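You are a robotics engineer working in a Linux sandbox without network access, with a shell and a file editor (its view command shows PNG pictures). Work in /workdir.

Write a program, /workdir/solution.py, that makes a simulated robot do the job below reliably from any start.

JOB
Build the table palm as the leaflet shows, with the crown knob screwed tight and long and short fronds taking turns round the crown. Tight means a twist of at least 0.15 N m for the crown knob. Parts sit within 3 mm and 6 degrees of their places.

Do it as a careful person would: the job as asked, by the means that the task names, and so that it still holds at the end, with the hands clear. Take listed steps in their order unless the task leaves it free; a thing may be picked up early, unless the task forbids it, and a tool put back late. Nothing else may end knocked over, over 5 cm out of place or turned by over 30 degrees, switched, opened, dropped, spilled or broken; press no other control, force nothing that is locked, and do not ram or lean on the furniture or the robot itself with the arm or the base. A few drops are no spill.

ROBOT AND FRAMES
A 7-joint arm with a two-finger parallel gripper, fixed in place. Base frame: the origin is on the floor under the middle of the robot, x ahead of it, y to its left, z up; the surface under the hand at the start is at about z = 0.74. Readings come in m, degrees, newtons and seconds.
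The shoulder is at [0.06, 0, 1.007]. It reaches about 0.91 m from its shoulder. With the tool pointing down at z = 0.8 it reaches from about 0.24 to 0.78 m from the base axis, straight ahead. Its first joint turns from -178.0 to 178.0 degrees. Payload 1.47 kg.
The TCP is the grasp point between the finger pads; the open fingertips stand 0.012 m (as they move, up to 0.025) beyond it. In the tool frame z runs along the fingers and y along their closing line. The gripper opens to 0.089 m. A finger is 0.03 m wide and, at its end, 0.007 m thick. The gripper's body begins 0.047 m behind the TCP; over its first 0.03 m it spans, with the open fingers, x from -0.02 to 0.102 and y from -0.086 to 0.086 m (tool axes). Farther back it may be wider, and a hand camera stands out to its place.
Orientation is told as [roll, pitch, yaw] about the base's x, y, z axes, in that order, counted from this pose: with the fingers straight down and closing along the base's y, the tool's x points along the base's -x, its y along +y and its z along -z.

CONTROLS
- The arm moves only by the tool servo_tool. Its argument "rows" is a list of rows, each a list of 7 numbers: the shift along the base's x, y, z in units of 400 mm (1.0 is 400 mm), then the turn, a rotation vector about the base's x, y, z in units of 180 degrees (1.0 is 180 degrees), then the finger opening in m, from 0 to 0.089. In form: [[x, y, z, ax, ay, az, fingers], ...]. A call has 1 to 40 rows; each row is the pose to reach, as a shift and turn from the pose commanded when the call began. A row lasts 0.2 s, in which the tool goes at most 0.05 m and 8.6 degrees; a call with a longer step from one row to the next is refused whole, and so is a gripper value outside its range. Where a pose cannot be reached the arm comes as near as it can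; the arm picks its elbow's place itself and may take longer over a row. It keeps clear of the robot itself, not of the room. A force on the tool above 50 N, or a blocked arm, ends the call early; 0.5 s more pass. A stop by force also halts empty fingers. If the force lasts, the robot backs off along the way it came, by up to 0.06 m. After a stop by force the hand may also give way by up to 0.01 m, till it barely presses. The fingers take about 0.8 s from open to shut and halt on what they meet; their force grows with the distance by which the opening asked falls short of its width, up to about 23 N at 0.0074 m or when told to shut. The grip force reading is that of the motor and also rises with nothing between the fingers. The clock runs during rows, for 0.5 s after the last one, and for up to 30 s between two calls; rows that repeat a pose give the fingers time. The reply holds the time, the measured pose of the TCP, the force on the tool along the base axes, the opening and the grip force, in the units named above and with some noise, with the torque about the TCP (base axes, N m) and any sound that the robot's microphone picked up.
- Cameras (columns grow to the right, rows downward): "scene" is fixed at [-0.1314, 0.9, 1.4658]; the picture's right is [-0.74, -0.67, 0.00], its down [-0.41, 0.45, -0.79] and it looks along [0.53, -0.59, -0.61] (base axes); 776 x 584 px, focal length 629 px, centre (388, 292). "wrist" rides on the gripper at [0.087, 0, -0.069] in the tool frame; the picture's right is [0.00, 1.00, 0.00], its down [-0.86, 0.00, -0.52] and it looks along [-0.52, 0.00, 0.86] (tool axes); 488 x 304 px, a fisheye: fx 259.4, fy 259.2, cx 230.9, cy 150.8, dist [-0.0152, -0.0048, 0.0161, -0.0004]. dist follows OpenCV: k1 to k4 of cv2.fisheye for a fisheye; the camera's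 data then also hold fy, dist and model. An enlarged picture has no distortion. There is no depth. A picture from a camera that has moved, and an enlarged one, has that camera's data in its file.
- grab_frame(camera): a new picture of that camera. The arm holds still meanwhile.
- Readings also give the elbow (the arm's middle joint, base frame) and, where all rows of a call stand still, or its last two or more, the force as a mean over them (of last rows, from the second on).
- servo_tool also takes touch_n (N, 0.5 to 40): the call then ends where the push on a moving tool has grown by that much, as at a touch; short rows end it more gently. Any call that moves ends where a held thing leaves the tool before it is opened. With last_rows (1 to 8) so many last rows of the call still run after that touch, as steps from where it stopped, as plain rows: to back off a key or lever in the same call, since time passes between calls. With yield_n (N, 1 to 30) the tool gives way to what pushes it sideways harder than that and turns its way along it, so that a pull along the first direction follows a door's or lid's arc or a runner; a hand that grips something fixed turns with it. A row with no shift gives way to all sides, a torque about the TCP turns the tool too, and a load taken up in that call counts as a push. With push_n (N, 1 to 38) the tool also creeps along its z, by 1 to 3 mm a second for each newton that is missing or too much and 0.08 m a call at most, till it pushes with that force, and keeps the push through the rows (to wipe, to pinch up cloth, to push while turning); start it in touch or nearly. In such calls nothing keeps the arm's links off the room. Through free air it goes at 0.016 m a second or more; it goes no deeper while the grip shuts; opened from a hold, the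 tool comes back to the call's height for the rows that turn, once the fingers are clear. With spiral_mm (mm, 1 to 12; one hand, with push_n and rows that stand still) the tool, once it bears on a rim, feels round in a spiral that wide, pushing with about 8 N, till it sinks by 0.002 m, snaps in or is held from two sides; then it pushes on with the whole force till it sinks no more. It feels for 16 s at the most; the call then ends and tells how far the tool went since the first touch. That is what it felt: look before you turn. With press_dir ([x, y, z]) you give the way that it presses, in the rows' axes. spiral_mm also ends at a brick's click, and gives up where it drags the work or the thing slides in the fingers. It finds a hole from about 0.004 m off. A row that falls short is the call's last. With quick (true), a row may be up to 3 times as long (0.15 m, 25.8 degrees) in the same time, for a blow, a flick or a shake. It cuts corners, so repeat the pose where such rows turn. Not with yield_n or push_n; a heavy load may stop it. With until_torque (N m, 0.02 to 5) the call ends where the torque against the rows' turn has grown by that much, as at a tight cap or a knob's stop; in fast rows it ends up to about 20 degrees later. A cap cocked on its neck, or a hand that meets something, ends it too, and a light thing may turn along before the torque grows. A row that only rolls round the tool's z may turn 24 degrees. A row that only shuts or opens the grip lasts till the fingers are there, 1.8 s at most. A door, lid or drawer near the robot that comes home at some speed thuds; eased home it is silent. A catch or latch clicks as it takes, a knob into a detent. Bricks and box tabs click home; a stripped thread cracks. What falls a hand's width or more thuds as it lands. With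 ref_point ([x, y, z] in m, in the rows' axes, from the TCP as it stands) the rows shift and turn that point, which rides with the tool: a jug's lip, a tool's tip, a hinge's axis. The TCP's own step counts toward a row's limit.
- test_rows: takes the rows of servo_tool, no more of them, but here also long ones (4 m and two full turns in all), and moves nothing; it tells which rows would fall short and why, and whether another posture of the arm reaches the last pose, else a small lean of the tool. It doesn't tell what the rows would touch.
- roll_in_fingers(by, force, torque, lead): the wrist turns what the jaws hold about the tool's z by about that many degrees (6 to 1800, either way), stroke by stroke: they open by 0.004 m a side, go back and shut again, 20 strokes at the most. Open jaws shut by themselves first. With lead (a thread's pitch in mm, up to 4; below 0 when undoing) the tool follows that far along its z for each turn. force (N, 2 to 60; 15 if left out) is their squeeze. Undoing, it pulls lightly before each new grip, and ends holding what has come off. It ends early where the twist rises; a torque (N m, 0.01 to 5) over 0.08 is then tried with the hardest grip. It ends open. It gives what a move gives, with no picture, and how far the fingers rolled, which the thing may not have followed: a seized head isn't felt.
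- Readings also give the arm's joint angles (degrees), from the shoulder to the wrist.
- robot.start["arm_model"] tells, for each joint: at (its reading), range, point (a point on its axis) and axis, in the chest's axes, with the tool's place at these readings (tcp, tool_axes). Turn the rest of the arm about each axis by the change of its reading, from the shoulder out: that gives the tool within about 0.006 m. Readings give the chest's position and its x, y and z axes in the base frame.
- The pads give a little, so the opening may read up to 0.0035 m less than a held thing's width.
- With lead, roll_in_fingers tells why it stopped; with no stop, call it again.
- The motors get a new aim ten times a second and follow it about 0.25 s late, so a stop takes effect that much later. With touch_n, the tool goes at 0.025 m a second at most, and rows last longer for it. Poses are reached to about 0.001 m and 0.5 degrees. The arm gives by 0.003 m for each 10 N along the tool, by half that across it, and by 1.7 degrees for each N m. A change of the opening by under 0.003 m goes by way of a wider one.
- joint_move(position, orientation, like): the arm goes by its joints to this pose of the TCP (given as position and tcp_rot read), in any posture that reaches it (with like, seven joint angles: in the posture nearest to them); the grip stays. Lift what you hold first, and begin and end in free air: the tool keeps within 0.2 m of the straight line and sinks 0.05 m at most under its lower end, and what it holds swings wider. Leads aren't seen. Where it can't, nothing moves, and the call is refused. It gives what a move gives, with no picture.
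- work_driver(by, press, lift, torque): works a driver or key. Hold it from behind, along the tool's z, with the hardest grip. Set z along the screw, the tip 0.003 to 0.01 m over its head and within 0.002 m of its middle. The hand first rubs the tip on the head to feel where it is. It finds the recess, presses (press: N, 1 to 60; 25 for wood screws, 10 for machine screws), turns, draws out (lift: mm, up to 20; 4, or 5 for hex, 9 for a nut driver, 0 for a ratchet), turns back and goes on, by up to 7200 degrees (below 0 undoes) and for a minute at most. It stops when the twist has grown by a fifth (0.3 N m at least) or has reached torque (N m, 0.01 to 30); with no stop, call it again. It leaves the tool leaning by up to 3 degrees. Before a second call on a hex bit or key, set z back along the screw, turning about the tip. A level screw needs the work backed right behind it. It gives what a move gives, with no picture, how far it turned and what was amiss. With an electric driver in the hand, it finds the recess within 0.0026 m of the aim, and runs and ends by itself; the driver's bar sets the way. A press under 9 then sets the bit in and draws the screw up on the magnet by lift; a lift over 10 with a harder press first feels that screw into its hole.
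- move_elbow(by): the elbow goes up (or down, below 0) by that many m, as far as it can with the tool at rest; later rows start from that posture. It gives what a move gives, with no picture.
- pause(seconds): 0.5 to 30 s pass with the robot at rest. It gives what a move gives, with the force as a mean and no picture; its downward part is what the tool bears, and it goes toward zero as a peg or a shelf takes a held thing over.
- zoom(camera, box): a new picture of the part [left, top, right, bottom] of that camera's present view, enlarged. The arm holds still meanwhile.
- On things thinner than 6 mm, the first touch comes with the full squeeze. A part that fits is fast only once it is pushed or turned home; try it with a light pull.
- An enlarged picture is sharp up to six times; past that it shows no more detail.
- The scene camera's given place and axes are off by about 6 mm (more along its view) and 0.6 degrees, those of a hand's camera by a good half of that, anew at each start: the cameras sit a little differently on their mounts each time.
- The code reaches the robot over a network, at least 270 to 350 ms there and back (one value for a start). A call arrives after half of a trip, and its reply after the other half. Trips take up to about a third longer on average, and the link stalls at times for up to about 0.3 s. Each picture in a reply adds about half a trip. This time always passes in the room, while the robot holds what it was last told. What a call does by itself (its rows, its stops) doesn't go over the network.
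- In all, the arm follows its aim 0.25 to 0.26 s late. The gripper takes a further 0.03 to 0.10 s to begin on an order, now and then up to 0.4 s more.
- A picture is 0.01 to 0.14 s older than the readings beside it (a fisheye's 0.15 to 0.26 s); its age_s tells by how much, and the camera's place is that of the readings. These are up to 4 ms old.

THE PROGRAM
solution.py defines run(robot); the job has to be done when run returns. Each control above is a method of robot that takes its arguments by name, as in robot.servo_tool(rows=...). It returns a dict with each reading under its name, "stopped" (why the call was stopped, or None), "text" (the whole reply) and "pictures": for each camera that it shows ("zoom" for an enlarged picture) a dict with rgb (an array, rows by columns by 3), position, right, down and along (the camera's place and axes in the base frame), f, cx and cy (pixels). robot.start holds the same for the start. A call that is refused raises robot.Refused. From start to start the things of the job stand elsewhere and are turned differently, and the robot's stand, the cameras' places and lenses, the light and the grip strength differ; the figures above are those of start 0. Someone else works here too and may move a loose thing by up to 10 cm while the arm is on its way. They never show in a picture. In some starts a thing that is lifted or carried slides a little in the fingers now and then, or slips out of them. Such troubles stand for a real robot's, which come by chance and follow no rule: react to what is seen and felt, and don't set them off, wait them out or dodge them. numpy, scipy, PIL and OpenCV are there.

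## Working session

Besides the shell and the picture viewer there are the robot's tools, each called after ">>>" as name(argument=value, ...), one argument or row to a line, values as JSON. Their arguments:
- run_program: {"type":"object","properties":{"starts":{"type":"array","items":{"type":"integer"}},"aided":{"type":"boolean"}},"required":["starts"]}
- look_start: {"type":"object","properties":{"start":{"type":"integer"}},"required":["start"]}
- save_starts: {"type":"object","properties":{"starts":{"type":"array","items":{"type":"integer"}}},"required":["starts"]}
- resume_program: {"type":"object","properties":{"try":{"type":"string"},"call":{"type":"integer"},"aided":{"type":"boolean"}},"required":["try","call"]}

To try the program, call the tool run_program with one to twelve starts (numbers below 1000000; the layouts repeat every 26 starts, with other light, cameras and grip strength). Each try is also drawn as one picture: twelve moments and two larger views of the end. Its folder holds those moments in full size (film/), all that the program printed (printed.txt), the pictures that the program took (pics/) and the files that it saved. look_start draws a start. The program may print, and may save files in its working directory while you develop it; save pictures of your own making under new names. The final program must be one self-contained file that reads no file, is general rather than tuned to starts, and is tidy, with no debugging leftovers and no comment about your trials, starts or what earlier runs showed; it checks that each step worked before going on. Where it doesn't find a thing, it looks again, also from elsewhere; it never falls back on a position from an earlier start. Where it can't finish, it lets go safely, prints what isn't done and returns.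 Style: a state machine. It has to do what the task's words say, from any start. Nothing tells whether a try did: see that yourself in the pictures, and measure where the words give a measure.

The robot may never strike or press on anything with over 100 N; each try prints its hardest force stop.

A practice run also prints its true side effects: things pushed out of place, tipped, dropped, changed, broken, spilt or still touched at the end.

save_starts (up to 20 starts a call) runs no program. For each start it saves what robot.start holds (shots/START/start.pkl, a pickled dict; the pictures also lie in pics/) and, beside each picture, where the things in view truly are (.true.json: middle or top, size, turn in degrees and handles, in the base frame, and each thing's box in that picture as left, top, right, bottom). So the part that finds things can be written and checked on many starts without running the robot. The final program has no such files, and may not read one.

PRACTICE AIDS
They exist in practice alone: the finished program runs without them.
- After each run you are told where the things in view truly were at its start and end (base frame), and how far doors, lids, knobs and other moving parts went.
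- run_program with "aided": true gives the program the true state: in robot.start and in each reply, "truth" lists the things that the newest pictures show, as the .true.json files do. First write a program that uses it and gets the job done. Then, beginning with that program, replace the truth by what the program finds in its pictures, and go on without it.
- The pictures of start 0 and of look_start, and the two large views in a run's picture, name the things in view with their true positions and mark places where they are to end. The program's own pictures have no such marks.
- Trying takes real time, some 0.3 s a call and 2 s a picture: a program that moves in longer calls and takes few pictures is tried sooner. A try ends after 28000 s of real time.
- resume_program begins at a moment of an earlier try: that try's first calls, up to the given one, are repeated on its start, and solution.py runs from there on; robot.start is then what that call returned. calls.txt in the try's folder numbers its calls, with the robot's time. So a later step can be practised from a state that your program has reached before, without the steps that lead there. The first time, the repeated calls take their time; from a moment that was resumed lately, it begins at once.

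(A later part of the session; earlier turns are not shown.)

```bash
cd /workdir; cat src/f_site.py src/g_plan.py
```

```text
# ---------------------------------------------------------------- what stands on the table

class Site:
    """All that is known of the table and the things on it."""
    ROD_RADIUS, ROD_LENGTH, STUD_LENGTH = 0.005, 0.184, 0.013

    def __init__(self, table, shoulder):
        self.table, self.shoulder = table, shoulder
        self.pot = self.leaflet = self.rack = None
        self.boards, self.loose, self.built = [], [], []

    def floor(self, points):
        """The height of what lies under each point: the table or a board."""
        heights = np.full(len(points), self.table)
        for T, size in self.boards:
            heights[(np.abs(apply(inverse(T), points)[:, :2]) < np.array(size) / 2).all(1)] = T[2, 3]
        return heights

    def holders(self):
        return [] if self.rack is None else [self.rack @ pose(None, place) for place in HOLDERS]

    def holder_of(self, frond):
        return next((holder for holder in self.holders()
                     if gap(holder, frond.pose)[0] < 0.009 and frond.pose[2, 2] > 0.95), None)

    def pot_bodies(self):
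        return [apply(self.pot, lathed((60, -38), (76, -4), (76, 0))),
                apply(self.pot, lathed((5, 0), (5, 1000 * self.ROD_LENGTH)))]

    def leaflet_bodies(self):
        if self.leaflet is None:
            return []
        front = sheet_points((0, SHEET_LENGTH), (-SHEET_WIDTH / 2, SHEET_WIDTH / 2))
        return [apply(self.leaflet, np.vstack([front, front * [1.4, 1, 0]]))]

    def fixtures(self):
        """Bodies of all that is not there to be picked up."""
        holders = [apply(holder, box(*HOLDER_SIZE, -HOLDER_HEIGHT, 0)) for holder in self.holders()]
        return self.pot_bodies() + self.leaflet_bodies() + holders + [body for part in self.built for body in part.bodies]

    def move_pot(self, T):
        for part in self.built:
            part.pose = shifted(part.pose, T[:3, 3] - self.pot[:3, 3])
        self.pot = T

    def move_rack(self, by):
        self.rack[:3, 3] += by

    def move_crown(self, T):
        """The pot and all that is built go along with the crown."""
        move = T @ inverse(self.crown().pose)
        self.pot = move @ self.pot
        for part in self.built:
            part.pose = move @ part.pose

    def seat(self):
        """The height at which the next part of the trunk comes to rest."""
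        return self.pot[2, 3] + sum(part.kind.height for part in self.built if part.kind in TRUNK)

    def planted(self):
        return [part for part in self.built if isinstance(part.kind, Frond)]

    def crown(self):
        return next(part for part in self.built if part.kind is CROWN)

    def slots(self):
        return [self.crown().pose @ slot for slot in SLOTS]

    def free_slots(self, kind):
        """The empty slots that this kind of frond may take, long and short taking turns."""
        slots = self.slots()
        taken = {min(range(8), key=lambda k: gap(slots[k], frond.pose)[0]): frond.kind for frond in self.planted()}
        return [slot for k, slot in enumerate(slots)
                if k not in taken and all((k - j) % 2 == (other is not kind) for j, other in taken.items())]

    def canopy(self, points):
        """Heights that are safe even if someone has moved the pot or a part."""
        heights = np.full(len(points), self.table + 0.115)
        if self.pot is not None:
            top = max([self.pot[2, 3] + self.ROD_LENGTH] + [part.cloud[:, 2].max() for part in self.built])
            near = np.linalg.norm(points[:, :2] - self.pot[:2, 3], axis=1) < (0.25 if self.planted() else 0.135)
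            heights[near] = top + 0.008
        return heights

    def obstacles(self, without=None):
        column = np.vstack([circle(0.07, z, 24) for z in np.arange(0.75, 1.11, 0.02)]) + self.shoulder * [1, 1, 0]
        clouds = [(column, 0.01)]
        if self.pot is None:
            return Obstacles(clouds, lambda points: self.table + 0.235, self.canopy)
        bowl = np.vstack([circle(r, 0, 80) for r in np.arange(POT_RADIUS, 0, -0.008)] + [circle(0.07, -0.018, 80)])
        clouds += [(apply(self.pot, bowl), 0.002),
                   (apply(self.pot, grid([0], [0], np.arange(0, self.ROD_LENGTH, 0.004))), self.ROD_RADIUS)]
        if self.leaflet is not None:
            sheet = sheet_points(np.linspace(0, SHEET_LENGTH, 20), np.linspace(-SHEET_WIDTH / 2, SHEET_WIDTH / 2, 28))
            clouds.append((apply(self.leaflet, np.vstack([sheet, sheet[::3] * [1.4, 1, 0]])), 0.012))
        for T, (length, width) in self.boards:
            rim = grid(np.linspace(-0.5, 0.5, 61), np.linspace(-0.5, 0.5, 61), [0])
            clouds.append((apply(T, rim[np.abs(rim).max(1) == 0.5] * [length, width, 0] - 0.003 * Z), 0.001))
        block = grid(*(np.linspace(-side / 2, side / 2, 6) for side in HOLDER_SIZE), (0, -0.008))
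        clouds += [(apply(holder, block), 0.0) for holder in self.holders()]
        clouds += [(part.cloud, 0.0) for part in self.loose + self.built if part is not without]
        return Obstacles(clouds, self.floor, self.canopy)

    def covers(self, part=None):
        """Bodies that may hide this part, or be taken for it."""
        return self.pot_bodies() + self.leaflet_bodies() + [
            body for other in self.loose + self.built
            if other is not part and (part is None or np.linalg.norm(other.middle - part.middle) < 0.25)
            for body in other.bodies]


# ---------------------------------------------------------------- choosing how to hold a part and where to put it

RELEASE = 0.008


class Hold:
    """A way to hold a part: the tool's pose in the part's frame, and the part's width between the fingers."""

    def __init__(self, rotation, contact, aside, depth, width, cost):
        """The contact lies aside of the pads' middle line and by depth within the fingertips."""
        self.grasp = pose(rotation, contact + rotation @ [-aside, 0, depth - finger_tip(width)])
        self.pivot, self.width, self.cost = contact, width, cost


@functools.lru_cache(None)
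def upright_holds(kind):
    """Across a round part that stands on the table, from above or leaning."""
    holds = []
    for azimuth, tilt in itertools.product(range(0, 360, 15), (0, 10, 20, 30, 40, -10, -20)):
        aside = -np.clip(0.0004 * tilt, -0.008, 0.008)
        _, cosine, sine = heading(90, abs(tilt))
        depth = (kind.grip_height - kind.tip_height - (0.015 - abs(aside)) * sine) / cosine
        holds.append(Hold(frame(heading(azimuth, tilt - 90), heading(azimuth, tilt)), kind.grip_height * Z,
                          aside, depth, kind.width, abs(tilt) / 8))
    return holds


def sparing(kind, holds):
    """The holds in which the fingers keep off the blade, dearer the closer they come to it."""
    for hold in holds:
        room = min(kind.blade.hand(hold.grasp, hold.width + spare, Planner.APPROACH) for spare in (0, 0.016))
        hold.cost += 6 * max(1 - room / 0.004, 0) ** 2 if room > 0 else np.inf
    return [hold for hold in holds if hold.cost < np.inf]


@functools.lru_cache(None)
def flank_holds(kind):
    """On the two flanks of a frond's stalk, from any side, and best with the camera on the side of the blade."""
    holds, stalk = [], np.linspace(kind.heel, kind.neck, 40)
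    places = np.arange(-0.005, 0.027, 0.0035)
    for lean, camera, tips in itertools.product(range(-180, 180, 10), (1, -1), grid(places, [0], places)):
        hold = Hold(frame(heading(0, lean - 90), camera * heading(0, lean)), tips, 0, 0, Frond.THICKNESS, 0.0)
        x, _, z = apply(inverse(hold.grasp), stalk).T
        depth = finger_tip(hold.width) - z
        covered = (np.abs(x) < 0.013) & (depth > 0.001)
        length = covered.mean() * np.linalg.norm(kind.neck - kind.heel)
        if length > 0.012 and 0.004 < depth[covered].mean() < 0.018 and abs(x[covered].mean()) < 0.008:
            hold.pivot = stalk[covered].mean(0)
            hold.cost = 600 * max(0.022 - length, 0) + 80 * np.linalg.norm(hold.pivot) + 1.5 * (camera < 0)
            holds.append(hold)
    return sparing(kind, holds)


@functools.lru_cache(None)
def edge_holds(kind):
    """On the back and the belly of a frond's stalk, for a frond that lies on its side."""
    holds, along = [], unit(kind.neck - kind.heel)
    for side, camera, lean, share, aside, depth in itertools.product(
            (1, -1), (1, -1), range(0, 61, 10), (0.35, 0.5, 0.65), (-0.008, -0.004, 0, 0.004, 0.008), (0.002, 0.005, 0.008)):
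        _, cosine, sine = heading(90, lean)
        rotation = frame(-cosine * side * Y - sine * along, camera * (cosine * along - sine * side * Y))
        holds.append(Hold(rotation, kind.heel + share * (kind.neck - kind.heel), aside, depth, Frond.BREADTH,
                          8 + 500 * (0.008 - depth) + 200 * abs(aside)))
    return sparing(kind, holds)


def parked(holder, yaw):
    """A frond as it stands in this holder."""
    return holder @ pose(spin(yaw * Z), (Frond.TAB - HOLDER_HEIGHT) * Z)


def on_tip(kind, place, yaw, pitch):
    """A frond with the tip of its blade on this place."""
    turn = spin(yaw * Z) @ spin(pitch * Y)
    return pose(turn, place - (turn @ kind.tip) * [1, 1, 0] - (kind.blade_cloud @ turn[2]).min() * Z)


def laying_down(kind, hold, goal, shares, press=0.0):
    """Tool poses that swing a frond from the tip of its blade down onto its belly, while it turns between the pads."""
    start, on_pads = goal @ hold.grasp, apply(inverse(hold.grasp), hold.pivot)
    yaw, pitch = azimuth_of(goal[:3, 1]) - 90, np.degrees(np.arctan2(-goal[2, 0], goal[2, 2]))
    tip = apply(goal, kind.tip) * [1, 1, 0] + apply(goal, kind.blade_cloud)[:, 2].min() * Z
    rising = unit(np.cross(start[:3, 2], -Z)) * max(angle_between(start[:3, 2], -Z) - 25, 0)
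    path = []
    for share in shares:
        pivot = apply(on_tip(kind, tip, yaw, pitch + share * (kind.belly_pitch + 5 - pitch)), hold.pivot)
        turn = spin(share ** 1.5 * rising) @ start[:3, :3]
        path.append(pose(turn, pivot + press * unit(tip - pivot) - turn @ on_pads))
    return path


def backed(tool, distance):
    return shifted(tool, -distance * tool[:3, 2])


def tightness(room):
    """The cost of having only so much room."""
    return np.inf if room < 0 else 12 * max(1 - room / 0.008, 0) ** 2 + 2 * max(1 - room / 0.025, 0)


class Plan:
    """How to pick a part up, and the pose to bring it to."""

    def __init__(self, hold, opening, goal, cost):
        self.hold, self.opening, self.goal, self.cost = hold, opening, goal, cost


class Planner:
    """Finds the holds that leave the hand most room, both where a part lies and where it is to go."""
    APPROACH = 0.055

    def __init__(self, arm, site, part, failed):
        self.arm, self.site, self.part = arm, site, part
        self.failed = [tool for tool in failed if gap(tool, part.pose)[0] < 0.1]
        self.obstacles = site.obstacles(without=part)

    def effort(self, *tools):
        """The cost of the arm's postures for these tool poses."""
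        model, cost = self.arm.joints_model, 0.0
        for tool in tools:
            joints = model.posture(tool)
            if joints is None or self.obstacles.cloud(model.links(joints), Obstacles.LINK_RADIUS) < 0.01:
                return np.inf
            cost = max(cost, 12 * model.strain(joints) ** 2 + abs(joints[6]) / 120 + abs(joints[2]) / 15)
        return cost

    def picks(self):
        """The holds that the hand has room for where the part lies, with cost and opening, the cheapest first."""
        around, picks = self.obstacles.within(self.part.middle, 0.3), []
        for hold in self.holds():
            tool = self.part.pose @ hold.grasp
            if tool[2, 2] > -0.4:
                continue
            cost = hold.cost + 10 * sum(gap(tool, other)[0] < 0.015 and gap(tool, other)[1] < 25 for other in self.failed)
            wide = tightness(around.hand(tool, hold.width + 0.016, self.APPROACH))
            narrow = np.inf if wide < 3 else 3 + tightness(around.hand(tool, hold.width + 0.009, self.APPROACH))
            if min(wide, narrow) < np.inf:
                picks.append((cost + min(wide, narrow), hold.width + (0.016 if wide <= narrow else 0.009), hold))
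        return sorted(picks, key=lambda pick: pick[0])

    def holds(self):
        kind = self.part.kind
        if isinstance(kind, Frond):
            return flank_holds(kind) if abs(self.part.pose[2, 1]) < 0.7 else edge_holds(kind)
        return upright_holds(kind)

    def best(self, goals, picks=None, limit=np.inf, steepest=72, onward=lambda hold, goal: []):
        """The cheapest plan that brings the part to one of the goals, or None. onward gives the tool's poses from there on."""
        def crowding(around, tools):
            cost = 0.0
            for tool, spare in itertools.product(tools, (RELEASE, 0)):
                if cost < np.inf:
                    cost = max(cost, tightness(around.hand(tool, hold.width + spare, self.APPROACH)))
            return cost

        surroundings = [self.obstacles.within(goal[:3, 3], 0.28) for goal in goals]
        best, tried = None, 0
        for cost, opening, hold in self.picks if picks is None else picks:
            if cost >= limit or tried > 400:
                break
            ends = [(crowding(around, [goal @ hold.grasp]), goal, around) for goal, around in zip(goals, surroundings)
                    if angle_between((goal @ hold.grasp)[:3, 2], -Z) < steepest]
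            ends = sorted((end for end in ends if cost + end[0] < limit), key=lambda end: end[0])
            if not ends:
                continue
            tool = self.part.pose @ hold.grasp
            cost += self.effort(tool, backed(tool, self.APPROACH))
            tried += 1
            for extra, goal, around in ends:
                if cost + extra < limit - 1:
                    end, later = goal @ hold.grasp, onward(hold, goal)
                    total = cost + max(extra, crowding(around, later)) + self.effort(end, shifted(end, 0.06 * Z), *later)
                    tried += 1
                    if total < limit:
                        best, limit = Plan(hold, opening, goal, total), total
        return best

    def on_rod(self, height):
        return [pose(spin(yaw * Z), [*self.site.pot[:2, 3], height]) for yaw in range(0, 360, 30)]

    def to_thread(self):
        return self.best(self.on_rod(self.site.pot[2, 3] + Site.ROD_LENGTH))

    def to_screw(self):
        straight = [pick for pick in self.picks if pick[2].grasp[2, 2] < -0.999]
        return self.best(self.on_rod(self.site.pot[2, 3] + Site.ROD_LENGTH), straight)

    def to_plant(self):
        return self.best(self.site.free_slots(self.part.kind), limit=45)

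    def to_park(self):
        """Into an empty holder, from where the frond can be taken in another hold."""
        taken = [self.site.holder_of(part) for part in self.site.loose]
        goals = [parked(holder, yaw) for holder in self.site.holders() for yaw in (0, 180)
                 if not any(other is not None and gap(other, holder)[0] < 0.01 for other in taken)]
        blade = self.part.kind.blade_cloud
        return self.best([goal for goal in goals if self.obstacles.cloud(apply(goal, blade)) > 0.006])

    def free_places(self, radius, count):
        """The places on the open table, in easy reach, that have most room round them."""
        shoulder = self.site.shoulder * [1, 1, 0] + self.site.table * Z
        places = np.array([shoulder + r * heading(azimuth) for r in np.arange(0.3, 0.61, 0.03) for azimuth in range(-45, 61, 3)])
        places = places[places[:, 0] > TABLE_EDGE + radius + 0.03]
        places[:, 2] = self.site.floor(places)
        level = np.array([np.ptp(self.site.floor(place + circle(radius, count=16))) == 0 for place in places])
        standing = self.obstacles.points[self.obstacles.points[:, 2] > self.site.table + BOARD_HEIGHT + 0.002]
        room = cKDTree(standing[:, :2]).query(places[:, :2])[0]
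        score = np.minimum(room, radius + 0.07) - 0.06 * ~level - 0.03 * np.linalg.norm(places - self.part.middle, axis=1)
        chosen = []
        for place in places[np.argsort(-score)]:
            if len(chosen) < count and all(np.linalg.norm(place - other) > 0.08 for other in chosen):
                chosen.append(place)
        return chosen

    def to_turn_over(self):
        """Onto the tip of its blade at a free place, best leaning a little to the side of its belly."""
        kind, places = self.part.kind, self.free_places(0.08, 3)
        x, _, z = kind.tip - (kind.heel + kind.neck) / 2
        for lean, limit in ((-14, 18), (-4, 24), (6, 35), (16, np.inf)):
            goals = [on_tip(kind, place + 0.06 * heading(yaw), yaw, 90 + np.degrees(np.arctan2(z, x)) + lean)
                     for place in places for yaw in range(0, 360, 30)]
            plan = self.best(goals, self.picks[:150], limit, 88, lambda hold, goal: laying_down(kind, hold, goal, (0.5, 1)))
            if plan is not None:
                return plan
        return None

    def to_move(self, picks=None):
        """To a free place, lying as it does. A frond lies with its tab towards the robot, and on its belly if it stood."""
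        kind, lying, goals = self.part.kind, self.part.pose[:3, :3], []
        if isinstance(kind, Frond) and lying[2, 2] > 0.9:
            lying = spin(kind.belly_pitch * Y)
        for place in self.free_places(np.ptp(kind.points, axis=0).max() / 2, 3):
            outward = azimuth_of(place - self.site.shoulder)
            for turn in (0, 30, -30) if isinstance(kind, Frond) else range(0, 360, 45):
                goal = pose(spin((outward + turn - azimuth_of(lying[:, 0])) * Z) @ lying)
                goals.append(shifted(goal, place - apply(goal, kind.middle) * [1, 1, 0] - apply(goal, kind.points)[:, 2].min() * Z))
        return self.best(goals, picks)
```

```bash
cd /workdir; cat src/h_arm.py
```

```text
# ---------------------------------------------------------------- moving and looking

class Arm:
    """Moves the robot, keeps track of its commanded pose and takes its pictures."""
    ROW_SHIFT, ROW_TURN = 0.045, 8.2

    def __init__(self, robot):
        self.robot = robot
        self.joints_model = Kinematics(robot.start)
        self.lens = robot.start["pictures"]["wrist"]
        self.camera = CameraSetup()
        self.read(robot.start)
        self.aim = self.tool.copy()
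        self.opening = WIDE_OPEN
        self.load = None

    def read(self, reply):
        self.reply = reply
        self.tool = pose(Rotation.from_euler("xyz", reply["tcp_rot"], degrees=True).as_matrix() @ TOOL_DOWN,
                         reply["position"])
        self.joints = np.array(reply["joint angles"], float)
        self.width = reply["opening"]
        self.force = np.array(reply.get("mean force", reply["wrist_force"]), float)
        return reply

    def command(self, name, **arguments):
        """Calls a control that moves the tool in its own way."""
        try:
            self.read(getattr(self.robot, name)(**arguments))
        except self.robot.Refused as refusal:
            raise Trouble(f"{name} was refused: {refusal}")
        self.aim = self.tool.copy()
        if self.load is not None and (self.width < 0.003 or "held thing left" in (self.reply["stopped"] or "")):
            self.load = None
            raise Lost("the part has slipped out of the fingers")
        return self.reply

    def follow(self, poses, opening=None, **options):
        """Runs the tool through the poses, a row each. Returns why it stopped early, or None."""
        if opening is not None:
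            self.opening = float(np.clip(opening, 0, WIDE_OPEN))
        for first in range(0, len(poses), 40):
            part = poses[first:first + 40]
            rows = [[*((T[:3, 3] - self.aim[:3, 3]) / 0.4), *(rotvec_of(T[:3, :3] @ self.aim[:3, :3].T) / 180),
                     self.opening] for T in part]
            stopped = self.command("servo_tool", rows=np.round(rows, 6).tolist(), **options)["stopped"]
            if stopped:
                return stopped
            distance, angle = gap(self.tool, part[-1])
            if "push_n" in options or "yield_n" in options or distance > 0.008 or angle > 4:
                continue
            if np.linalg.norm(self.force) > 2.5:
                self.aim = part[-1].copy()
            elif distance < 0.0016 and angle < 0.8:
                self.aim = blend(part[-1], self.tool, 0.3)
        return None

    def line(self, goal, step=ROW_SHIFT, rest=0, **options):
        """A straight move. Returns why it stopped early, or None."""
        distance, angle = gap(self.aim, goal)
        count = int(max(distance / step, angle / self.ROW_TURN)) + 1
        return self.follow([blend(self.aim, goal, (i + 1) / count) for i in range(count)] + [goal] * rest, **options)

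    def settle(self, goal):
        for _ in range(2):
            distance, angle = gap(self.tool, goal)
            if distance < 0.0006 and angle < 0.35:
                break
            self.line(goal, rest=1)

    def grip(self, opening):
        self.follow([self.aim] * 2, opening)

    def ease_grip(self):
        """Holds on so lightly that the load can turn between the pads."""
        self.grip(self.width - 0.0015)

    def weight(self):
        """What the hand bears."""
        self.command("pause", seconds=1.5)
        return -self.force[2]

    def outline(self):
        """Points of the hand and its load, in the tool frame."""
        corners = hand_corners(self.width).reshape(-1, 3)
        return corners if self.load is None else np.vstack([corners, self.load])

    def clearance(self, obstacles, tool, joints=None):
        """The least distance of the hand, its load and the arm from the obstacles."""
        clear = obstacles.hand(tool, self.width)
        if self.load is not None:
            clear = min(clear, obstacles.cloud(apply(tool, self.load)))
        if joints is not None:
            clear = min(clear, obstacles.cloud(self.joints_model.links(joints), obstacles.LINK_RADIUS))
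        return clear

    def raised(self, tool, joints, height):
        """Joints that lift the tool to this height, drawing it in where the reach ends."""
        if tool[2, 3] >= height:
            return joints
        inward = unit((self.joints_model.shoulder - tool[:3, 3]) * [1, 1, 0])
        for draw in (0, 0.04, 0.09, 0.15):
            found = self.joints_model.solve(shifted(tool, Z * (height - tool[2, 3]) + inward * draw), joints)
            if found is not None:
                return found
        return None

    def rows_along(self, corners):
        """Joints and poses along straight lines in joint space, as far apart as rows may be."""
        path, last = [], self.aim
        for a, b in zip(corners, corners[1:]):
            done = 0.0
            while done < 1 and np.abs(b - a).max() > 1e-6:
                share = min(1 - done, 14 / np.abs(b - a).max())
                while True:
                    joints = a + (done + share) * (b - a)
                    tool = self.joints_model.forward(joints)[0]
                    distance, angle = gap(last, tool)
                    excess = max(distance / self.ROW_SHIFT, angle / self.ROW_TURN)
                    if excess <= 1:
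                        break
                    share *= 0.97 / excess
                path.append((joints, tool))
                done, last = done + share + 1e-9, tool
        return path

    def ways(self, now, goal, posture, obstacles):
        """Ways to the goal as corners in joint space: first those high enough even if things were moved, the low ones first."""
        def is_high(joints):
            points = apply(self.joints_model.forward(joints)[0], self.outline())
            return (points[:, 2] > obstacles.canopy(points)).all()

        wariness = (False,) if gap(self.aim, goal)[0] < 0.05 else (True, False)
        for aside, wary in itertools.product((0, 0.04, 0.09), wariness):
            tools = [shifted(T, aside * obstacles.way_out(T[:3, 3])) for T in (self.aim, goal)]
            low = [self.joints_model.solve(T, joints) for T, joints in zip(tools, (now, posture))]
            for height in (0, 0.89, 0.94, 1.0, 1.04, 1.08, 1.13, 1.2):
                high = [None if joints is None else self.raised(T, joints, height) for T, joints in zip(tools, low)]
                if all(joints is not None for joints in high) and (not wary or all(map(is_high, np.linspace(*high, 9)))):
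                    yield [now, low[0], *high, low[1], posture]

    def route(self, goal, posture, obstacles):
        """The first way to the goal that keeps well clear of the obstacles, else the one with most room, else None."""
        now = self.joints_model.solve(self.aim, self.joints)
        ends = [(T, self.clearance(obstacles, T)) for T in (self.aim, goal)]

        def room(joints, tool):
            need = min([0.025] + [clear - 0.002 + 0.15 * gap(T, tool)[0] for T, clear in ends])
            return 1 + (self.clearance(obstacles, tool, joints) - need) / max(need, 0.005)

        best, most = None, 0.2
        for corners in self.ways(self.joints if now is None else now, goal, posture, obstacles):
            path = self.rows_along(corners)
            halves = [((a[0] + b[0]) / 2, blend(a[1], b[1], 0.5)) for a, b in zip(path, path[1:])]
            least = np.inf
            for point in path + halves:
                least = min(least, room(*point))
                if least <= most:
                    break
            else:
                best, most = [tool for _, tool in path] + [goal], least
            if most >= 1:
                break
        return best

    def travel(self, goal, obstacles):
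        """Goes to the goal round the obstacles. Returns False where it finds no way."""
        posture = self.joints_model.posture(goal)
        if posture is None:
            return False
        for attempt in range(3):
            path = self.route(goal, posture, obstacles)
            if path is None:
                return False
            stopped = self.follow(path)
            if not stopped and 0.003 < gap(self.tool, goal)[0] < 0.015:
                self.follow([self.aim])
                self.line(goal, rest=1)
            distance, angle = gap(self.tool, goal)
            if distance < 0.004 and angle < 2:
                return True
            if stopped and np.linalg.norm(self.force) > 8:
                self.line(shifted(self.aim, 0.03 * unit(self.force)))
                raise Trouble("the hand met something on its way")
            if attempt < 2:
                self.change_posture(attempt)
        return False

    def change_posture(self, thoroughly):
        """Frees an arm that has run into the end of a joint."""
        posture = self.joints_model.posture(self.tool)
        if thoroughly and posture is not None and self.tool[2, 3] > 1.1:
            angles = Rotation.from_matrix(self.tool[:3, :3] @ TOOL_DOWN).as_euler("xyz", degrees=True)
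            self.command("joint_move", position=self.tool[:3, 3].tolist(), orientation=angles.tolist(),
                         like=posture.tolist())
        else:
            self.command("move_elbow", by=0.15)

    def pixel(self, tool, target):
        """Where the target lies in the fisheye picture, and how far away."""
        ray = apply(inverse(tool @ CAMERA), target)
        off_axis = np.arctan2(np.hypot(*ray[:2]), ray[2])
        return self.lens["f"] * off_axis * unit(ray[:2]) + [self.lens["cx"], self.lens["cy"]], np.linalg.norm(ray)

    def shoot(self, target, radius):
        """An enlarged wrist picture of a ball round the target."""
        self.follow([self.aim])
        centre, distance = self.pixel(self.tool, target)
        size = np.array(self.lens["rgb"].shape[1::-1])
        half = max(self.lens["f"] * np.arctan2(radius, distance), 30)
        centre = np.clip(centre, [half, 12], size - [half, 12])
        reach = np.minimum(half, np.minimum(centre, size - centre))
        try:
            reply = self.robot.zoom(camera="wrist", box=np.r_[centre - reach, centre + reach].round().astype(int).tolist())
        except self.robot.Refused as refusal:
            raise Trouble(f"zoom was refused: {refusal}")
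        return View(reply["pictures"]["zoom"], self.camera, self.tool, self.width)

    def eye_pose(self, target, eye, side, bearing=17.0):
        """The tool pose with the camera at the eye, on this side of the hand, and the target clear of the fingers."""
        out, ray = heading(side), target - eye
        pitch = np.degrees(np.arctan2(ray @ out, -ray[2])) + bearing
        rotation = frame(heading(side, pitch - 90), out)
        return pose(rotation, eye - rotation @ CAMERA[:3, 3])

    def look(self, target, radius, obstacles, distance=0.28, slant=20, apart=()):
        """Goes to the nearest pose with a free view of the target and takes a picture.

        The line of sight leans by about the slant and differs from those of the views in apart.
        """
        own = hand_corners(self.width)[:12].reshape(-1, 3)
        own = unit((own if self.load is None else np.vstack([own, self.load])) - CAMERA[:3, 3])
        size = np.array(self.lens["rgb"].shape[1::-1])
        outward = azimuth_of(target - self.joints_model.shoulder)
        sides = [azimuth_of(self.aim[:3, 0])] + [outward + turn for turn in range(-135, 136, 45)]
        options = []
        for around, (further, lean) in itertools.product(range(0, 360, 30), ((0, 1), (0.1, 1), (0.04, 1.6), (0.06, 0.5))):
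            direction = heading(outward + around, 90 - slant * lean)
            spread = min([angle_between(direction, view.eye - target) for view in apart] + [90])
            eye = target + (distance + further) * direction
            cost = 60 * obstacles.hides(eye, target, radius / 2) + 30 * further + 5 * abs(lean - 1) + max(1.6 * slant - spread, 0)
            for side, bearing in itertools.product(sides, (17, 28)):
                tool = self.eye_pose(target, eye, side, bearing)
                spot, _ = self.pixel(tool, target)
                ray = unit(apply(inverse(tool), target) - CAMERA[:3, 3])
                free = np.arccos((own @ ray).max()) * (distance + further) / radius
                if (spot > 25).all() and (spot < size - 25).all():
                    shift, turn = gap(self.aim, tool)
                    options.append((cost + max(shift / 0.06, turn / 11) + abs(wrap(side - outward)) / 40
                                    + 60 * max(0.8 - free, 0), tool))
        tools = (tool for _, tool in sorted(options, key=lambda option: option[0])
                 if all(self.clearance(obstacles, shifted(tool, rise * Z)) > 0.025 for rise in (0, 0.05, 0.1, 0.15))
                 and self.joints_model.is_easy(tool))
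        for tool in itertools.islice(tools, 8):
            if self.travel(tool, obstacles):
                return self.shoot(target, radius)
        raise Trouble("no place to look from")
```

```bash
cd /workdir; head -c 29000 src/i_job.py
```

```text
# ---------------------------------------------------------------- the job

class Job:
    """The state machine. Each state is a method that returns the next one, or None at the end."""
    STEPS = TRUNK + [KNOB] + [LONG] * 4 + [SHORT] * 4
    TIGHT = 0.25
    PATIENCE = 12
    SEARCH = sorted((offset for offset in 0.0022 * grid(range(-2, 3), range(-2, 3), [0]) if np.linalg.norm(offset) < 0.005),
                    key=lambda offset: np.linalg.norm(offset * [1, 1.3, 0]))

    def __init__(self, robot):
        self.arm = Arm(robot)
        self.site = Site(TABLE_HEIGHT, self.arm.joints_model.shoulder)
        self.calibrated, self.must_look = False, True
        self.views, self.failed_holds, self.passed_over = [], [], []
        self.part = self.plan = self.deliver = self.in_hand = self.origin = self.doubted = None
        self.surveys = self.setbacks = 0

    def run(self):
        state = self.survey
        while state is not None:
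            try:
                state = state()
            except Trouble as trouble:
                print(f"{state.__name__}: {trouble}")
                self.setbacks += 1
                self.must_look |= isinstance(trouble, Lost)
                if state in (self.give_up, self.finish):
                    return
                state = self.give_up if self.setbacks > self.PATIENCE else self.recover

    # ---- getting to know the table

    def survey(self):
        """Takes pictures of the whole table, from other places each time."""
        arm, site = self.arm, self.site
        base, offset = site.shoulder * [1, 1, 0] + site.table * Z, (0, 9, -9)[self.surveys % 3]
        stops = [(azimuth, 0.36, 0.42) for azimuth in (75, 44, 11, -22, -55)]
        stops += [(azimuth, 0.66, 0.58) for azimuth in (-45, -23, -1, 21, 43, 65)]
        if arm.tool[1, 3] < 0:
            stops = stops[4::-1] + stops[:4:-1]
        self.surveys += 1
        self.views, obstacles = [], site.obstacles()
        arm.grip(WIDE_OPEN)
        for azimuth, seen, eye in stops:
            out = heading(azimuth + offset)
            tool = arm.eye_pose(base + seen * out, base + (eye + 0.004 * offset) * out + 0.47 * Z, azimuth + offset, 24)
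            if arm.travel(tool, obstacles):
                self.views.append(arm.shoot(base + seen * out, 0.27))
        self.update_views()
        pot = find_pot(self.views, site.table + POT_HEIGHT)
        if pot is None:
            raise Lost("the pot is not in sight")
        if not self.calibrated:
            site.pot = pot
            return self.calibrate
        site.move_pot(pot)
        pot = fit_pot(self.views, pot, 0.002, site.covers()[1:])
        if pot is not None:
            site.move_pot(pot)
        return self.map_table

    def update_views(self):
        for view in self.views:
            view.update()

    def calibrate(self):
        """Looks at the gravel from all round, to learn how the camera sits and how high the table is."""
        arm, site = self.arm, self.site
        centre = site.pot[:3, 3]
        balance(arm.camera, self.views, centre)
        self.update_views()
        site.leaflet = find_leaflet(self.views, site.table)
        outward, obstacles, views = azimuth_of(centre - site.shoulder), site.obstacles(), []
        for side, around, slant, distance, bearing in (
                (0, 0, 14, 0.34, 17), (0, 80, 35, 0.34, 17), (90, 90, 28, 0.34, 28), (90, 180, 25, 0.5, 17),
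                (0, 180, 18, 0.42, 22), (-90, 180, 25, 0.5, 17), (-90, -90, 28, 0.34, 28), (0, -80, 35, 0.34, 17)):
            tool = arm.eye_pose(centre, centre + distance * heading(outward + around, 90 - slant), outward + side, bearing)
            if arm.clearance(obstacles, tool) > 0.01 and arm.travel(tool, obstacles):
                views.append(arm.shoot(centre, 0.085))
        for view in views:
            view.update()
        gravel = calibrate(arm.camera, views, centre)
        if gravel is None:
            raise Lost("the pictures of the gravel do not agree")
        site.pot[2, 3], site.table = gravel, gravel - POT_HEIGHT
        balance(arm.camera, views, centre)
        for view in views:
            view.update()
        pot = fit_pot(views, site.pot)
        if pot is None:
            raise Lost("the pot's rim is not in sight")
        site.pot, self.calibrated = pot, True
        self.update_views()
        return self.map_table

    def map_table(self):
        """Finds the boards and the loose parts in the survey's pictures."""
        site, views = self.site, self.views
        site.loose = []
        leaflet, rack = find_leaflet(views, site.table), find_board(views, site.table, RACK_BOARD, HOLDERS)
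        site.leaflet = site.leaflet if leaflet is None else leaflet
        site.rack = site.rack if rack is None else rack
        boards = [(site.rack, RACK_BOARD), (find_board(views, site.table, PARTS_BOARD), PARTS_BOARD)]
        site.boards = [(T, size) for T, size in boards if T is not None]
        site.loose = find_rings(views, site, Field(*WORK_AREA, 0.0015))
        covers = site.covers()
        site.loose += find_knobs(views, site, Field(*WORK_AREA, 0.002), covers)
        site.loose += find_fronds(views, site, Field(*WORK_AREA, 0.004), covers)
        if self.doubted is not None:
            kind = self.doubted.kind
            if sum(part.kind is kind for part in site.loose + site.built) > self.STEPS.count(kind):
                site.built.remove(self.doubted)
        self.passed_over, self.must_look, self.doubted = [], False, None
        return self.measure_crown if any(part.kind is KNOB for part in site.built) else self.choose

    def measure_crown(self):
        """Finds how the crown stands and is turned, once the knob holds it."""
        arm, site = self.arm, self.site
        crown, obstacles, views = site.crown(), site.obstacles(), []
        for _ in range(3):
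            views.append(arm.look(apply(crown.pose, CROWN.height * Z), 0.05, obstacles, 0.24, 14, views))
        site.move_crown(guess_crown(views, site))
        T = fit_crown(views, site)
        if T is None:
            raise Lost("the crown's slots are not in sight")
        site.move_crown(T)
        return self.choose

    # ---- picking a part up

    def choose(self):
        """Takes the next step of the leaflet and a part for it, the handiest first."""
        site = self.site
        if len(site.built) == len(self.STEPS):
            return self.finish
        kind = self.STEPS[len(site.built)]
        parts = [part for part in site.loose if part.kind is kind and self.passed_over.count(part) < 2]
        if not parts:
            raise Lost(f"no {kind.name} is in sight and in reach")
        self.part = min(parts, key=lambda part: np.linalg.norm(part.middle - self.arm.tool[:3, 3]) - 3 * part.pose[2, 2]
                        - (site.holder_of(part) is not None) + 10 * self.passed_over.count(part))
        return self.inspect

    def inspect(self):
        """Looks closely at the part and plans what to do with it."""
        arm, site, part = self.arm, self.site, self.part
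        obstacles, self.views = site.obstacles(), []
        for _ in range(2):
            self.views.append(arm.look(part.middle, self.span(part), obstacles, 0.28, 25, self.views))
        self.refine(self.views)
        for plan, self.deliver in self.ways(Planner(arm, site, part, self.failed_holds)):
            self.plan = plan()
            if self.plan is not None:
                return self.inspect_holder if self.deliver == self.park else self.pick
        self.passed_over.append(part)
        return self.choose

    def ways(self, planner):
        """What can be done with the part, the most direct first: how to plan it and the state that does it.

        A part that only needs more room waits till the others of its kind have had their turn.
        """
        part, detours = self.part, [] if self.part.moved else [(planner.to_move, self.set_down)]
        if part.kind is KNOB:
            way = planner.to_screw, self.screw
        elif not isinstance(part.kind, Frond):
            way = planner.to_thread, self.thread
        elif part.pose[2, 2] < -0.3:
            way = planner.to_turn_over, self.turn_over
        elif abs(part.pose[2, 1]) > 0.7:
            way = planner.to_park, self.park
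        else:
            way = planner.to_plant, self.plant
            detours.insert(0, (planner.to_park, self.park))
        waits = part not in self.passed_over and sum(other.kind is part.kind for other in self.site.loose) > 1
        return [way] if waits else [way] + detours

    def inspect_holder(self):
        """Finds the holder that the frond is to stand in, as the rack is light and may have shifted."""
        arm, site, views = self.arm, self.site, []
        holder = site.holder_of(Part(self.part.kind, self.plan.goal))
        for _ in range(2):
            views.append(arm.look(holder[:3, 3], 0.04, site.obstacles(), 0.24, 16, views))
        found = fit_holder(views, holder, site)
        if found is None:
            raise Lost("the holder is not where it was")
        site.move_rack(found[:3, 3] - holder[:3, 3])
        self.plan.goal = shifted(self.plan.goal, found[:3, 3] - holder[:3, 3])
        return self.pick

    @staticmethod
    def span(part):
        return np.linalg.norm(np.ptp(part.kind.points, axis=0)) / 2 + 0.012

    def refine(self, views):
        found = refit(views, self.part, self.site)
        if found is None:
            raise Lost(f"the {self.part.kind.name} is not where it was")
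        self.part.pose = found.pose

    def pick(self):
        """Checks once more that the part is still there, grips it and lifts it."""
        arm, site, part, hold = self.arm, self.site, self.part, self.plan.hold
        self.failed_holds.append(part.pose @ hold.grasp)
        arm.opening = self.plan.opening
        if not arm.travel(backed(part.pose @ hold.grasp, Planner.APPROACH), site.obstacles()):
            raise Trouble(f"there is no way to the {part.kind.name}")
        view = arm.shoot(part.middle, self.span(part))
        if not still_there(view, part, site):
            raise Lost(f"the {part.kind.name} has been moved")
        self.refine(self.views + [view])
        tool = part.pose @ hold.grasp
        arm.line(backed(tool, 0.04))
        if arm.line(tool, step=0.005, touch_n=4) and gap(arm.tool, tool)[0] > 0.002:
            arm.line(backed(tool, Planner.APPROACH))
            raise Trouble(f"the fingers met something before the {part.kind.name}")
        arm.settle(tool)
        self.in_hand = inverse(arm.tool) @ part.pose
        self.in_hand[1, 3] = inverse(hold.grasp)[1, 3]
        arm.grip(0.0)
        if not -0.004 < arm.width - hold.width < 0.006 or arm.width < 0.004:
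            arm.grip(self.plan.opening)
            arm.line(backed(tool, Planner.APPROACH))
            raise Trouble(f"the fingers have no proper hold of the {part.kind.name}")
        site.loose.remove(part)
        arm.load, self.origin = apply(self.in_hand, part.kind.cloud), part.pose
        return self.lift

    def lift(self):
        """Lifts the part. A frond in a holder is set straight first, and put back if the rack comes along."""
        arm, holder = self.arm, self.site.holder_of(self.part)
        if holder is not None:
            held = arm.tool @ self.in_hand
            arm.line(self.tool_for(upright(held, apply(held, -Frond.TAB / 2 * Z) + Frond.TAB / 2 * Z)))
        low = arm.aim.copy()
        arm.line(shifted(low, 0.024 * Z), step=0.006)
        if holder is not None and arm.weight() > 0.7:
            arm.line(low, step=0.004)
            self.let_go(RELEASE, -Planner.APPROACH * low[:3, 2])
            raise Lost("the frond sticks in its holder")
        arm.line(shifted(arm.aim, 0.025 * Z))
        return self.deliver

    # ---- carrying and letting go

    def tool_for(self, goal):
        return goal @ inverse(self.in_hand)

    def carry(self, goal, above):
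        if not self.arm.travel(shifted(self.tool_for(goal), above * Z), self.site.obstacles()):
            raise Trouble(f"there is no way to where the {self.part.kind.name} is to go")

    def load_bodies(self):
        return self.part.kind.bodies(self.arm.tool @ self.in_hand)

    def check_load(self):
        """Looks how the part really sits in the fingers."""
        arm = self.arm
        held = Part(self.part.kind, arm.tool @ self.in_hand)
        view = arm.shoot(held.middle, self.span(held))
        self.in_hand = inverse(arm.tool) @ fit_in_hand(view, held, self.site)
        arm.load = apply(self.in_hand, held.kind.cloud)

    def check_pot(self):
        """Makes sure that the pot still stands where it did, and takes its place afresh."""
        arm, site = self.arm, self.site
        view = arm.shoot(site.pot[:3, 3], 0.09)
        pot = fit_pot([view], site.pot, covers=self.load_bodies() + site.covers()[1:])
        if pot is None:
            raise Lost("the pot is not where it was")
        site.move_pot(pot)

    def press_down(self, tool, touch):
        """Lowers the load towards this pose of the tool till it bears on something."""
        arm = self.arm
        for _ in range(6):
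            height = arm.tool[2, 3]
            if not arm.line(tool, step=0.004, touch_n=touch) or height - arm.tool[2, 3] < 0.001:
                break

    def lower_onto(self, goal, depth, entered, touch):
        """Lowers the load from the goal by the depth, trying all round till it enters. Returns how far it went.

        It has entered where it goes deeper than was to be expected of a miss, or than it did elsewhere.
        """
        arm, reached = self.arm, []

        def probe(offset):
            tool = shifted(self.tool_for(goal), offset @ spin(azimuth_of(goal[:3, 0]) * Z).T)
            height = tool[2, 3] + max(0.012, 0.004 - min(reached, default=0))
            if reached:
                arm.line(shifted(arm.aim, (height - arm.aim[2, 3]) * Z), step=0.008)
            arm.line(shifted(tool, (height - tool[2, 3]) * Z))
            arm.settle(shifted(tool, (height - tool[2, 3]) * Z))
            self.press_down(shifted(tool, -depth * Z), touch)
            return tool[2, 3] - arm.tool[2, 3]

        for offset in self.SEARCH:
            reached.append(probe(offset))
            if reached[-1] > min(entered, min(reached) + entered + 0.002):
                return reached[-1]
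            if max(reached) > min(reached) + entered + 0.002:
                return probe(self.SEARCH[np.argmax(reached)])
        arm.line(shifted(arm.aim, 0.03 * Z))
        raise Lost(f"the {self.part.kind.name} does not go in")

    def let_go(self, spare, away):
        """Opens the fingers and draws the hand away. The part keeps the pose in which it was held."""
        arm = self.arm
        self.part.pose, arm.load = arm.tool @ self.in_hand, None
        arm.grip(arm.width + spare)
        arm.line(shifted(arm.aim, 0.02 * unit(away)), step=0.01)
        arm.line(shifted(arm.aim, away - 0.02 * unit(away)))

    def build_in(self, T):
        """Counts the part as built in. Till it is seen there, it counts only if it is not found on the table."""
        self.part.pose, self.doubted = T, self.part
        self.site.built.append(self.part)

    def confirm(self, seen):
        if not seen:
            raise Lost(f"the {self.part.kind.name} is not seen in its place")
        self.failed_holds, self.passed_over, self.setbacks, self.doubted = [], [], 0, None

    # ---- the steps of the leaflet

    def hold_over_rod(self):
        """Brings the part over the rod and returns the pose in which it stands upright on the rod's tip."""
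        self.carry(self.plan.goal, 0.025)
        self.check_pot()
        self.check_load()
        return upright(self.arm.tool @ self.in_hand, self.site.pot[:3, 3] + Site.ROD_LENGTH * Z)

    def thread(self):
        """Leads a part of the trunk down the rod, as far as the hand has room."""
        arm, site = self.arm, self.site
        goal, obstacles = self.hold_over_rod(), site.obstacles()
        depth = next((depth for depth in np.arange(goal[2, 3] - site.seat(), 0, -0.002)
                      if obstacles.hand(shifted(self.tool_for(goal), -depth * Z), arm.width) > 0.005), 0.03)
        self.lower_onto(goal, depth, Site.STUD_LENGTH + 0.006, touch=6)
        self.let_go(0.014, (depth + 0.045) * Z)
        self.build_in(upright(self.part.pose, [*site.pot[:2, 3], site.seat()]))
        return self.check_trunk

    def check_trunk(self):
        """Sees that the part has come to rest on the one before."""
        arm, site, part = self.arm, self.site, self.part
        views, seen = [], False
        while not seen and len(views) < 3:
            views.append(arm.look(part.middle, 0.11, site.obstacles(), 0.28, 16, views))
            pot = fit_pot(views[-1:], site.pot, covers=site.covers()[1:])
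            if pot is not None:
                site.move_pot(pot)
                seen = on_trunk(views[-1], part)
        self.confirm(seen)
        return self.choose

    def screw(self):
        """Sets the knob on the stud."""
        if self.lower_onto(self.hold_over_rod(), 0.014, 0.002, touch=3) > 0.012:
            self.arm.line(shifted(self.arm.aim, 0.04 * Z))
            raise Lost("the knob has met no stud")
        self.part.pose, self.arm.load = self.arm.tool @ self.in_hand, None
        return self.tighten

    def tighten(self):
        arm, site = self.arm, self.site
        for _ in range(6):
            if "twist" in (arm.command("roll_in_fingers", by=900, force=20, torque=self.TIGHT, lead=1)["stopped"] or ""):
                break
        else:
            raise Trouble("the knob does not come tight")
        arm.opening = arm.width
        arm.grip(KNOB.width + 0.02)
        arm.line(shifted(arm.aim, 0.07 * Z))
        self.build_in(pose(None, [*site.pot[:2, 3], site.seat()]))
        return self.check_knob

    def check_knob(self):
        """Sees that the knob has gone down onto the crown."""
        arm, site, knob = self.arm, self.site, self.part
        views = [arm.look(knob.middle, 0.04, site.obstacles(), 0.24, 50)]
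        T, overlap, _ = fit_outline(views, KNOB, knob.pose, SHIFT, (0.002, 0.001, 0.0005), brassiness, (), np.array([3, 3, 0.02]))
        self.confirm(overlap > 0.7 and abs(T[2, 3] - knob.pose[2, 3]) < 0.0025)
        return self.measure_crown

    def push_home(self, goal, force):
        """Sets the tab of the frond in the hand into a slot. Where it binds, it may turn in the fingers."""
        arm = self.arm
        if self.lower_onto(shifted(goal, Frond.TAB * Z), Frond.TAB + 0.007, 0.005, touch=3) > Frond.TAB + 0.005:
            arm.line(shifted(arm.aim, 0.04 * Z))
            raise Lost("the tab has met no slot")
        beyond = shifted(arm.aim, (self.tool_for(goal)[2, 3] - arm.aim[2, 3] - 0.006) * Z)
        self.press_down(beyond, force)
        if arm.tool[2, 3] - self.tool_for(goal)[2, 3] > 0.003:
            arm.ease_grip()
            self.press_down(beyond, force / 2)
        self.let_go(RELEASE, -Planner.APPROACH * arm.aim[:3, 2])

    def plant(self):
        """Pushes a frond into its slot in the crown, after a look from beside it that the palm is still there."""
        arm, site, goal = self.arm, self.site, self.plan.goal
        points = apply(self.tool_for(goal), arm.outline())
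        above = (site.canopy(points) - points[:, 2]).max() + 0.005
        aside = goal[:3, 1] * np.sign(goal[:3, 1] @ (site.shoulder - goal[:3, 3]))
        self.carry(shifted(goal, 0.08 * aside), above)
        if not palm_still_there(arm.shoot(site.crown().middle, 0.09), site, self.load_bodies()):
            raise Lost("the palm is not where it was")
        self.carry(goal, above)
        self.check_load()
        self.push_home(goal, 10)
        self.build_in(goal @ Frond.SAG)
        return self.check_frond

    def check_frond(self):
        """Sees that the frond stands home in its slot, and takes it again if it stands there otherwise."""
        arm, site, frond = self.arm, self.site, self.part
        obstacles, views = site.obstacles(), []
        for _ in range(2):
            views.append(arm.look(apply(frond.pose, 0.03 * X), 0.1, obstacles, 0.26, 25, views))
        T = fit_crown(views, site)
        if T is not None:
            site.move_crown(T)
        found = fit_frond(views, frond, site, site.covers(frond), (0.003, 0.0015, 0.0007))
        distance, angle = gap(found.pose, frond.pose)
        if found.quality > 0.6 and (distance > 0.0023 or angle > 3.5):
            site.built.remove(frond)
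            site.loose.append(found)
            self.doubted = None
            raise Trouble(f"the {frond.kind.name} is not home in its slot")
        self.confirm(found.quality > 0.6)
        return self.choose

    # ---- bringing a part to where it can be used

    def leave_loose(self):
        """Counts the part among the loose ones again. Too many such detours end the job."""
        self.site.loose.append(self.part)
        self.setbacks += 1
        if self.setbacks > self.PATIENCE:
            return self.give_up
        return self.survey if self.must_look else self.inspect

    def park(self):
        """Stands a frond in an empty holder."""
        self.carry(self.plan.goal, 0.05)
        self.check_load()
        self.push_home(self.plan.goal, 5)
        self.part.pose = self.plan.goal
        return self.leave_loose

    def set_down(self):
        arm, tool = self.arm, self.tool_for(self.plan.goal)
        self.carry(self.plan.goal, 0.04)
        arm.line(shifted(tool, 0.014 * Z))
        self.press_down(shifted(tool, -0.006 * Z), touch=2)
        self.let_go(0.012, -Planner.APPROACH * arm.aim[:3, 2])
        self.part.moved = True
        return self.leave_loose

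    def turn_over(self):
        """Stands a frond on the tip of its blade and lets it swing in a light grip till it lies on its belly."""
        arm, kind, hold, goal = self.arm, self.part.kind, self.plan.hold, self.plan.goal
        self.carry(goal, 0.04)
        arm.line(shifted(goal @ hold.grasp, 0.014 * Z))
        self.press_down(shifted(goal @ hold.grasp, -0.006 * Z), touch=2)
        arm.ease_grip()
        shares, higher = np.linspace(0, 1, 25), (arm.tool[2, 3] - (goal @ hold.grasp)[2, 3]) * Z
        path = laying_down(kind, hold, goal, shares, press=0.002)
        arm.follow([shifted(tool, (1 - share) * higher) for tool, share in zip(path, shares)])
        self.let_go(0.012, Planner.APPROACH * Z)
        self.part.pose = on_tip(kind, apply(goal, kind.tip) * [1, 1, 0] + apply(goal, kind.blade_cloud)[:, 2].min() * Z,
                                azimuth_of(goal[:3, 1]) - 90, kind.belly_pitch)
        return self.leave_loose

    # ---- when something has gone wrong, and the end

    def recover(self):
        """Puts back what the hand holds, or elsewhere if that has failed, then goes on from the survey or the next part."""
        arm, site = self.arm, self.site
        self.must_look |= self.doubted is not None
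        if arm.load is None:
            return self.survey if self.must_look else self.choose
        origin, self.origin = self.origin, None
        if origin is not None and origin[2, 3] < site.table + 0.1:
            holder = site.holder_of(self.part)
            if holder is None:
                self.plan.goal = origin
                return self.set_down
            self.plan.goal = upright(origin, apply(origin, -Frond.TAB / 2 * Z) + Frond.TAB / 2 * Z)
            return self.park
        plan = Planner(arm, site, self.part, []).to_move([(0, self.plan.opening, self.plan.hold)])
        if plan is None:
            raise Trouble(f"there is no place for the {self.part.kind.name}")
        self.plan = plan
        return self.set_down

    def finish(self):
        """Takes the hand well clear of the palm."""
        arm, site = self.arm, self.site
        side = azimuth_of(site.pot[:3, 3] - site.shoulder)
        side -= 45 * np.sign(side)
        arm.travel(pose(frame(-Z, heading(side)), site.shoulder * [1, 1, 0] + 0.38 * heading(side) + (site.table + 0.38) * Z),
                   site.obstacles())
        return None

    def give_up(self):
        left = self.STEPS[len(self.site.built):]
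        print("Not done:", ", ".join(kind.name for kind in left))
        if self.arm.load is not None:
            self.arm.line(shifted(self.arm.aim, -0.4 * Z), step=0.005, touch_n=2)
            self.let_go(0.012, 0.06 * Z)
        return None if self.site.pot is None else self.finish


def run(robot):
    Job(robot).run()
```

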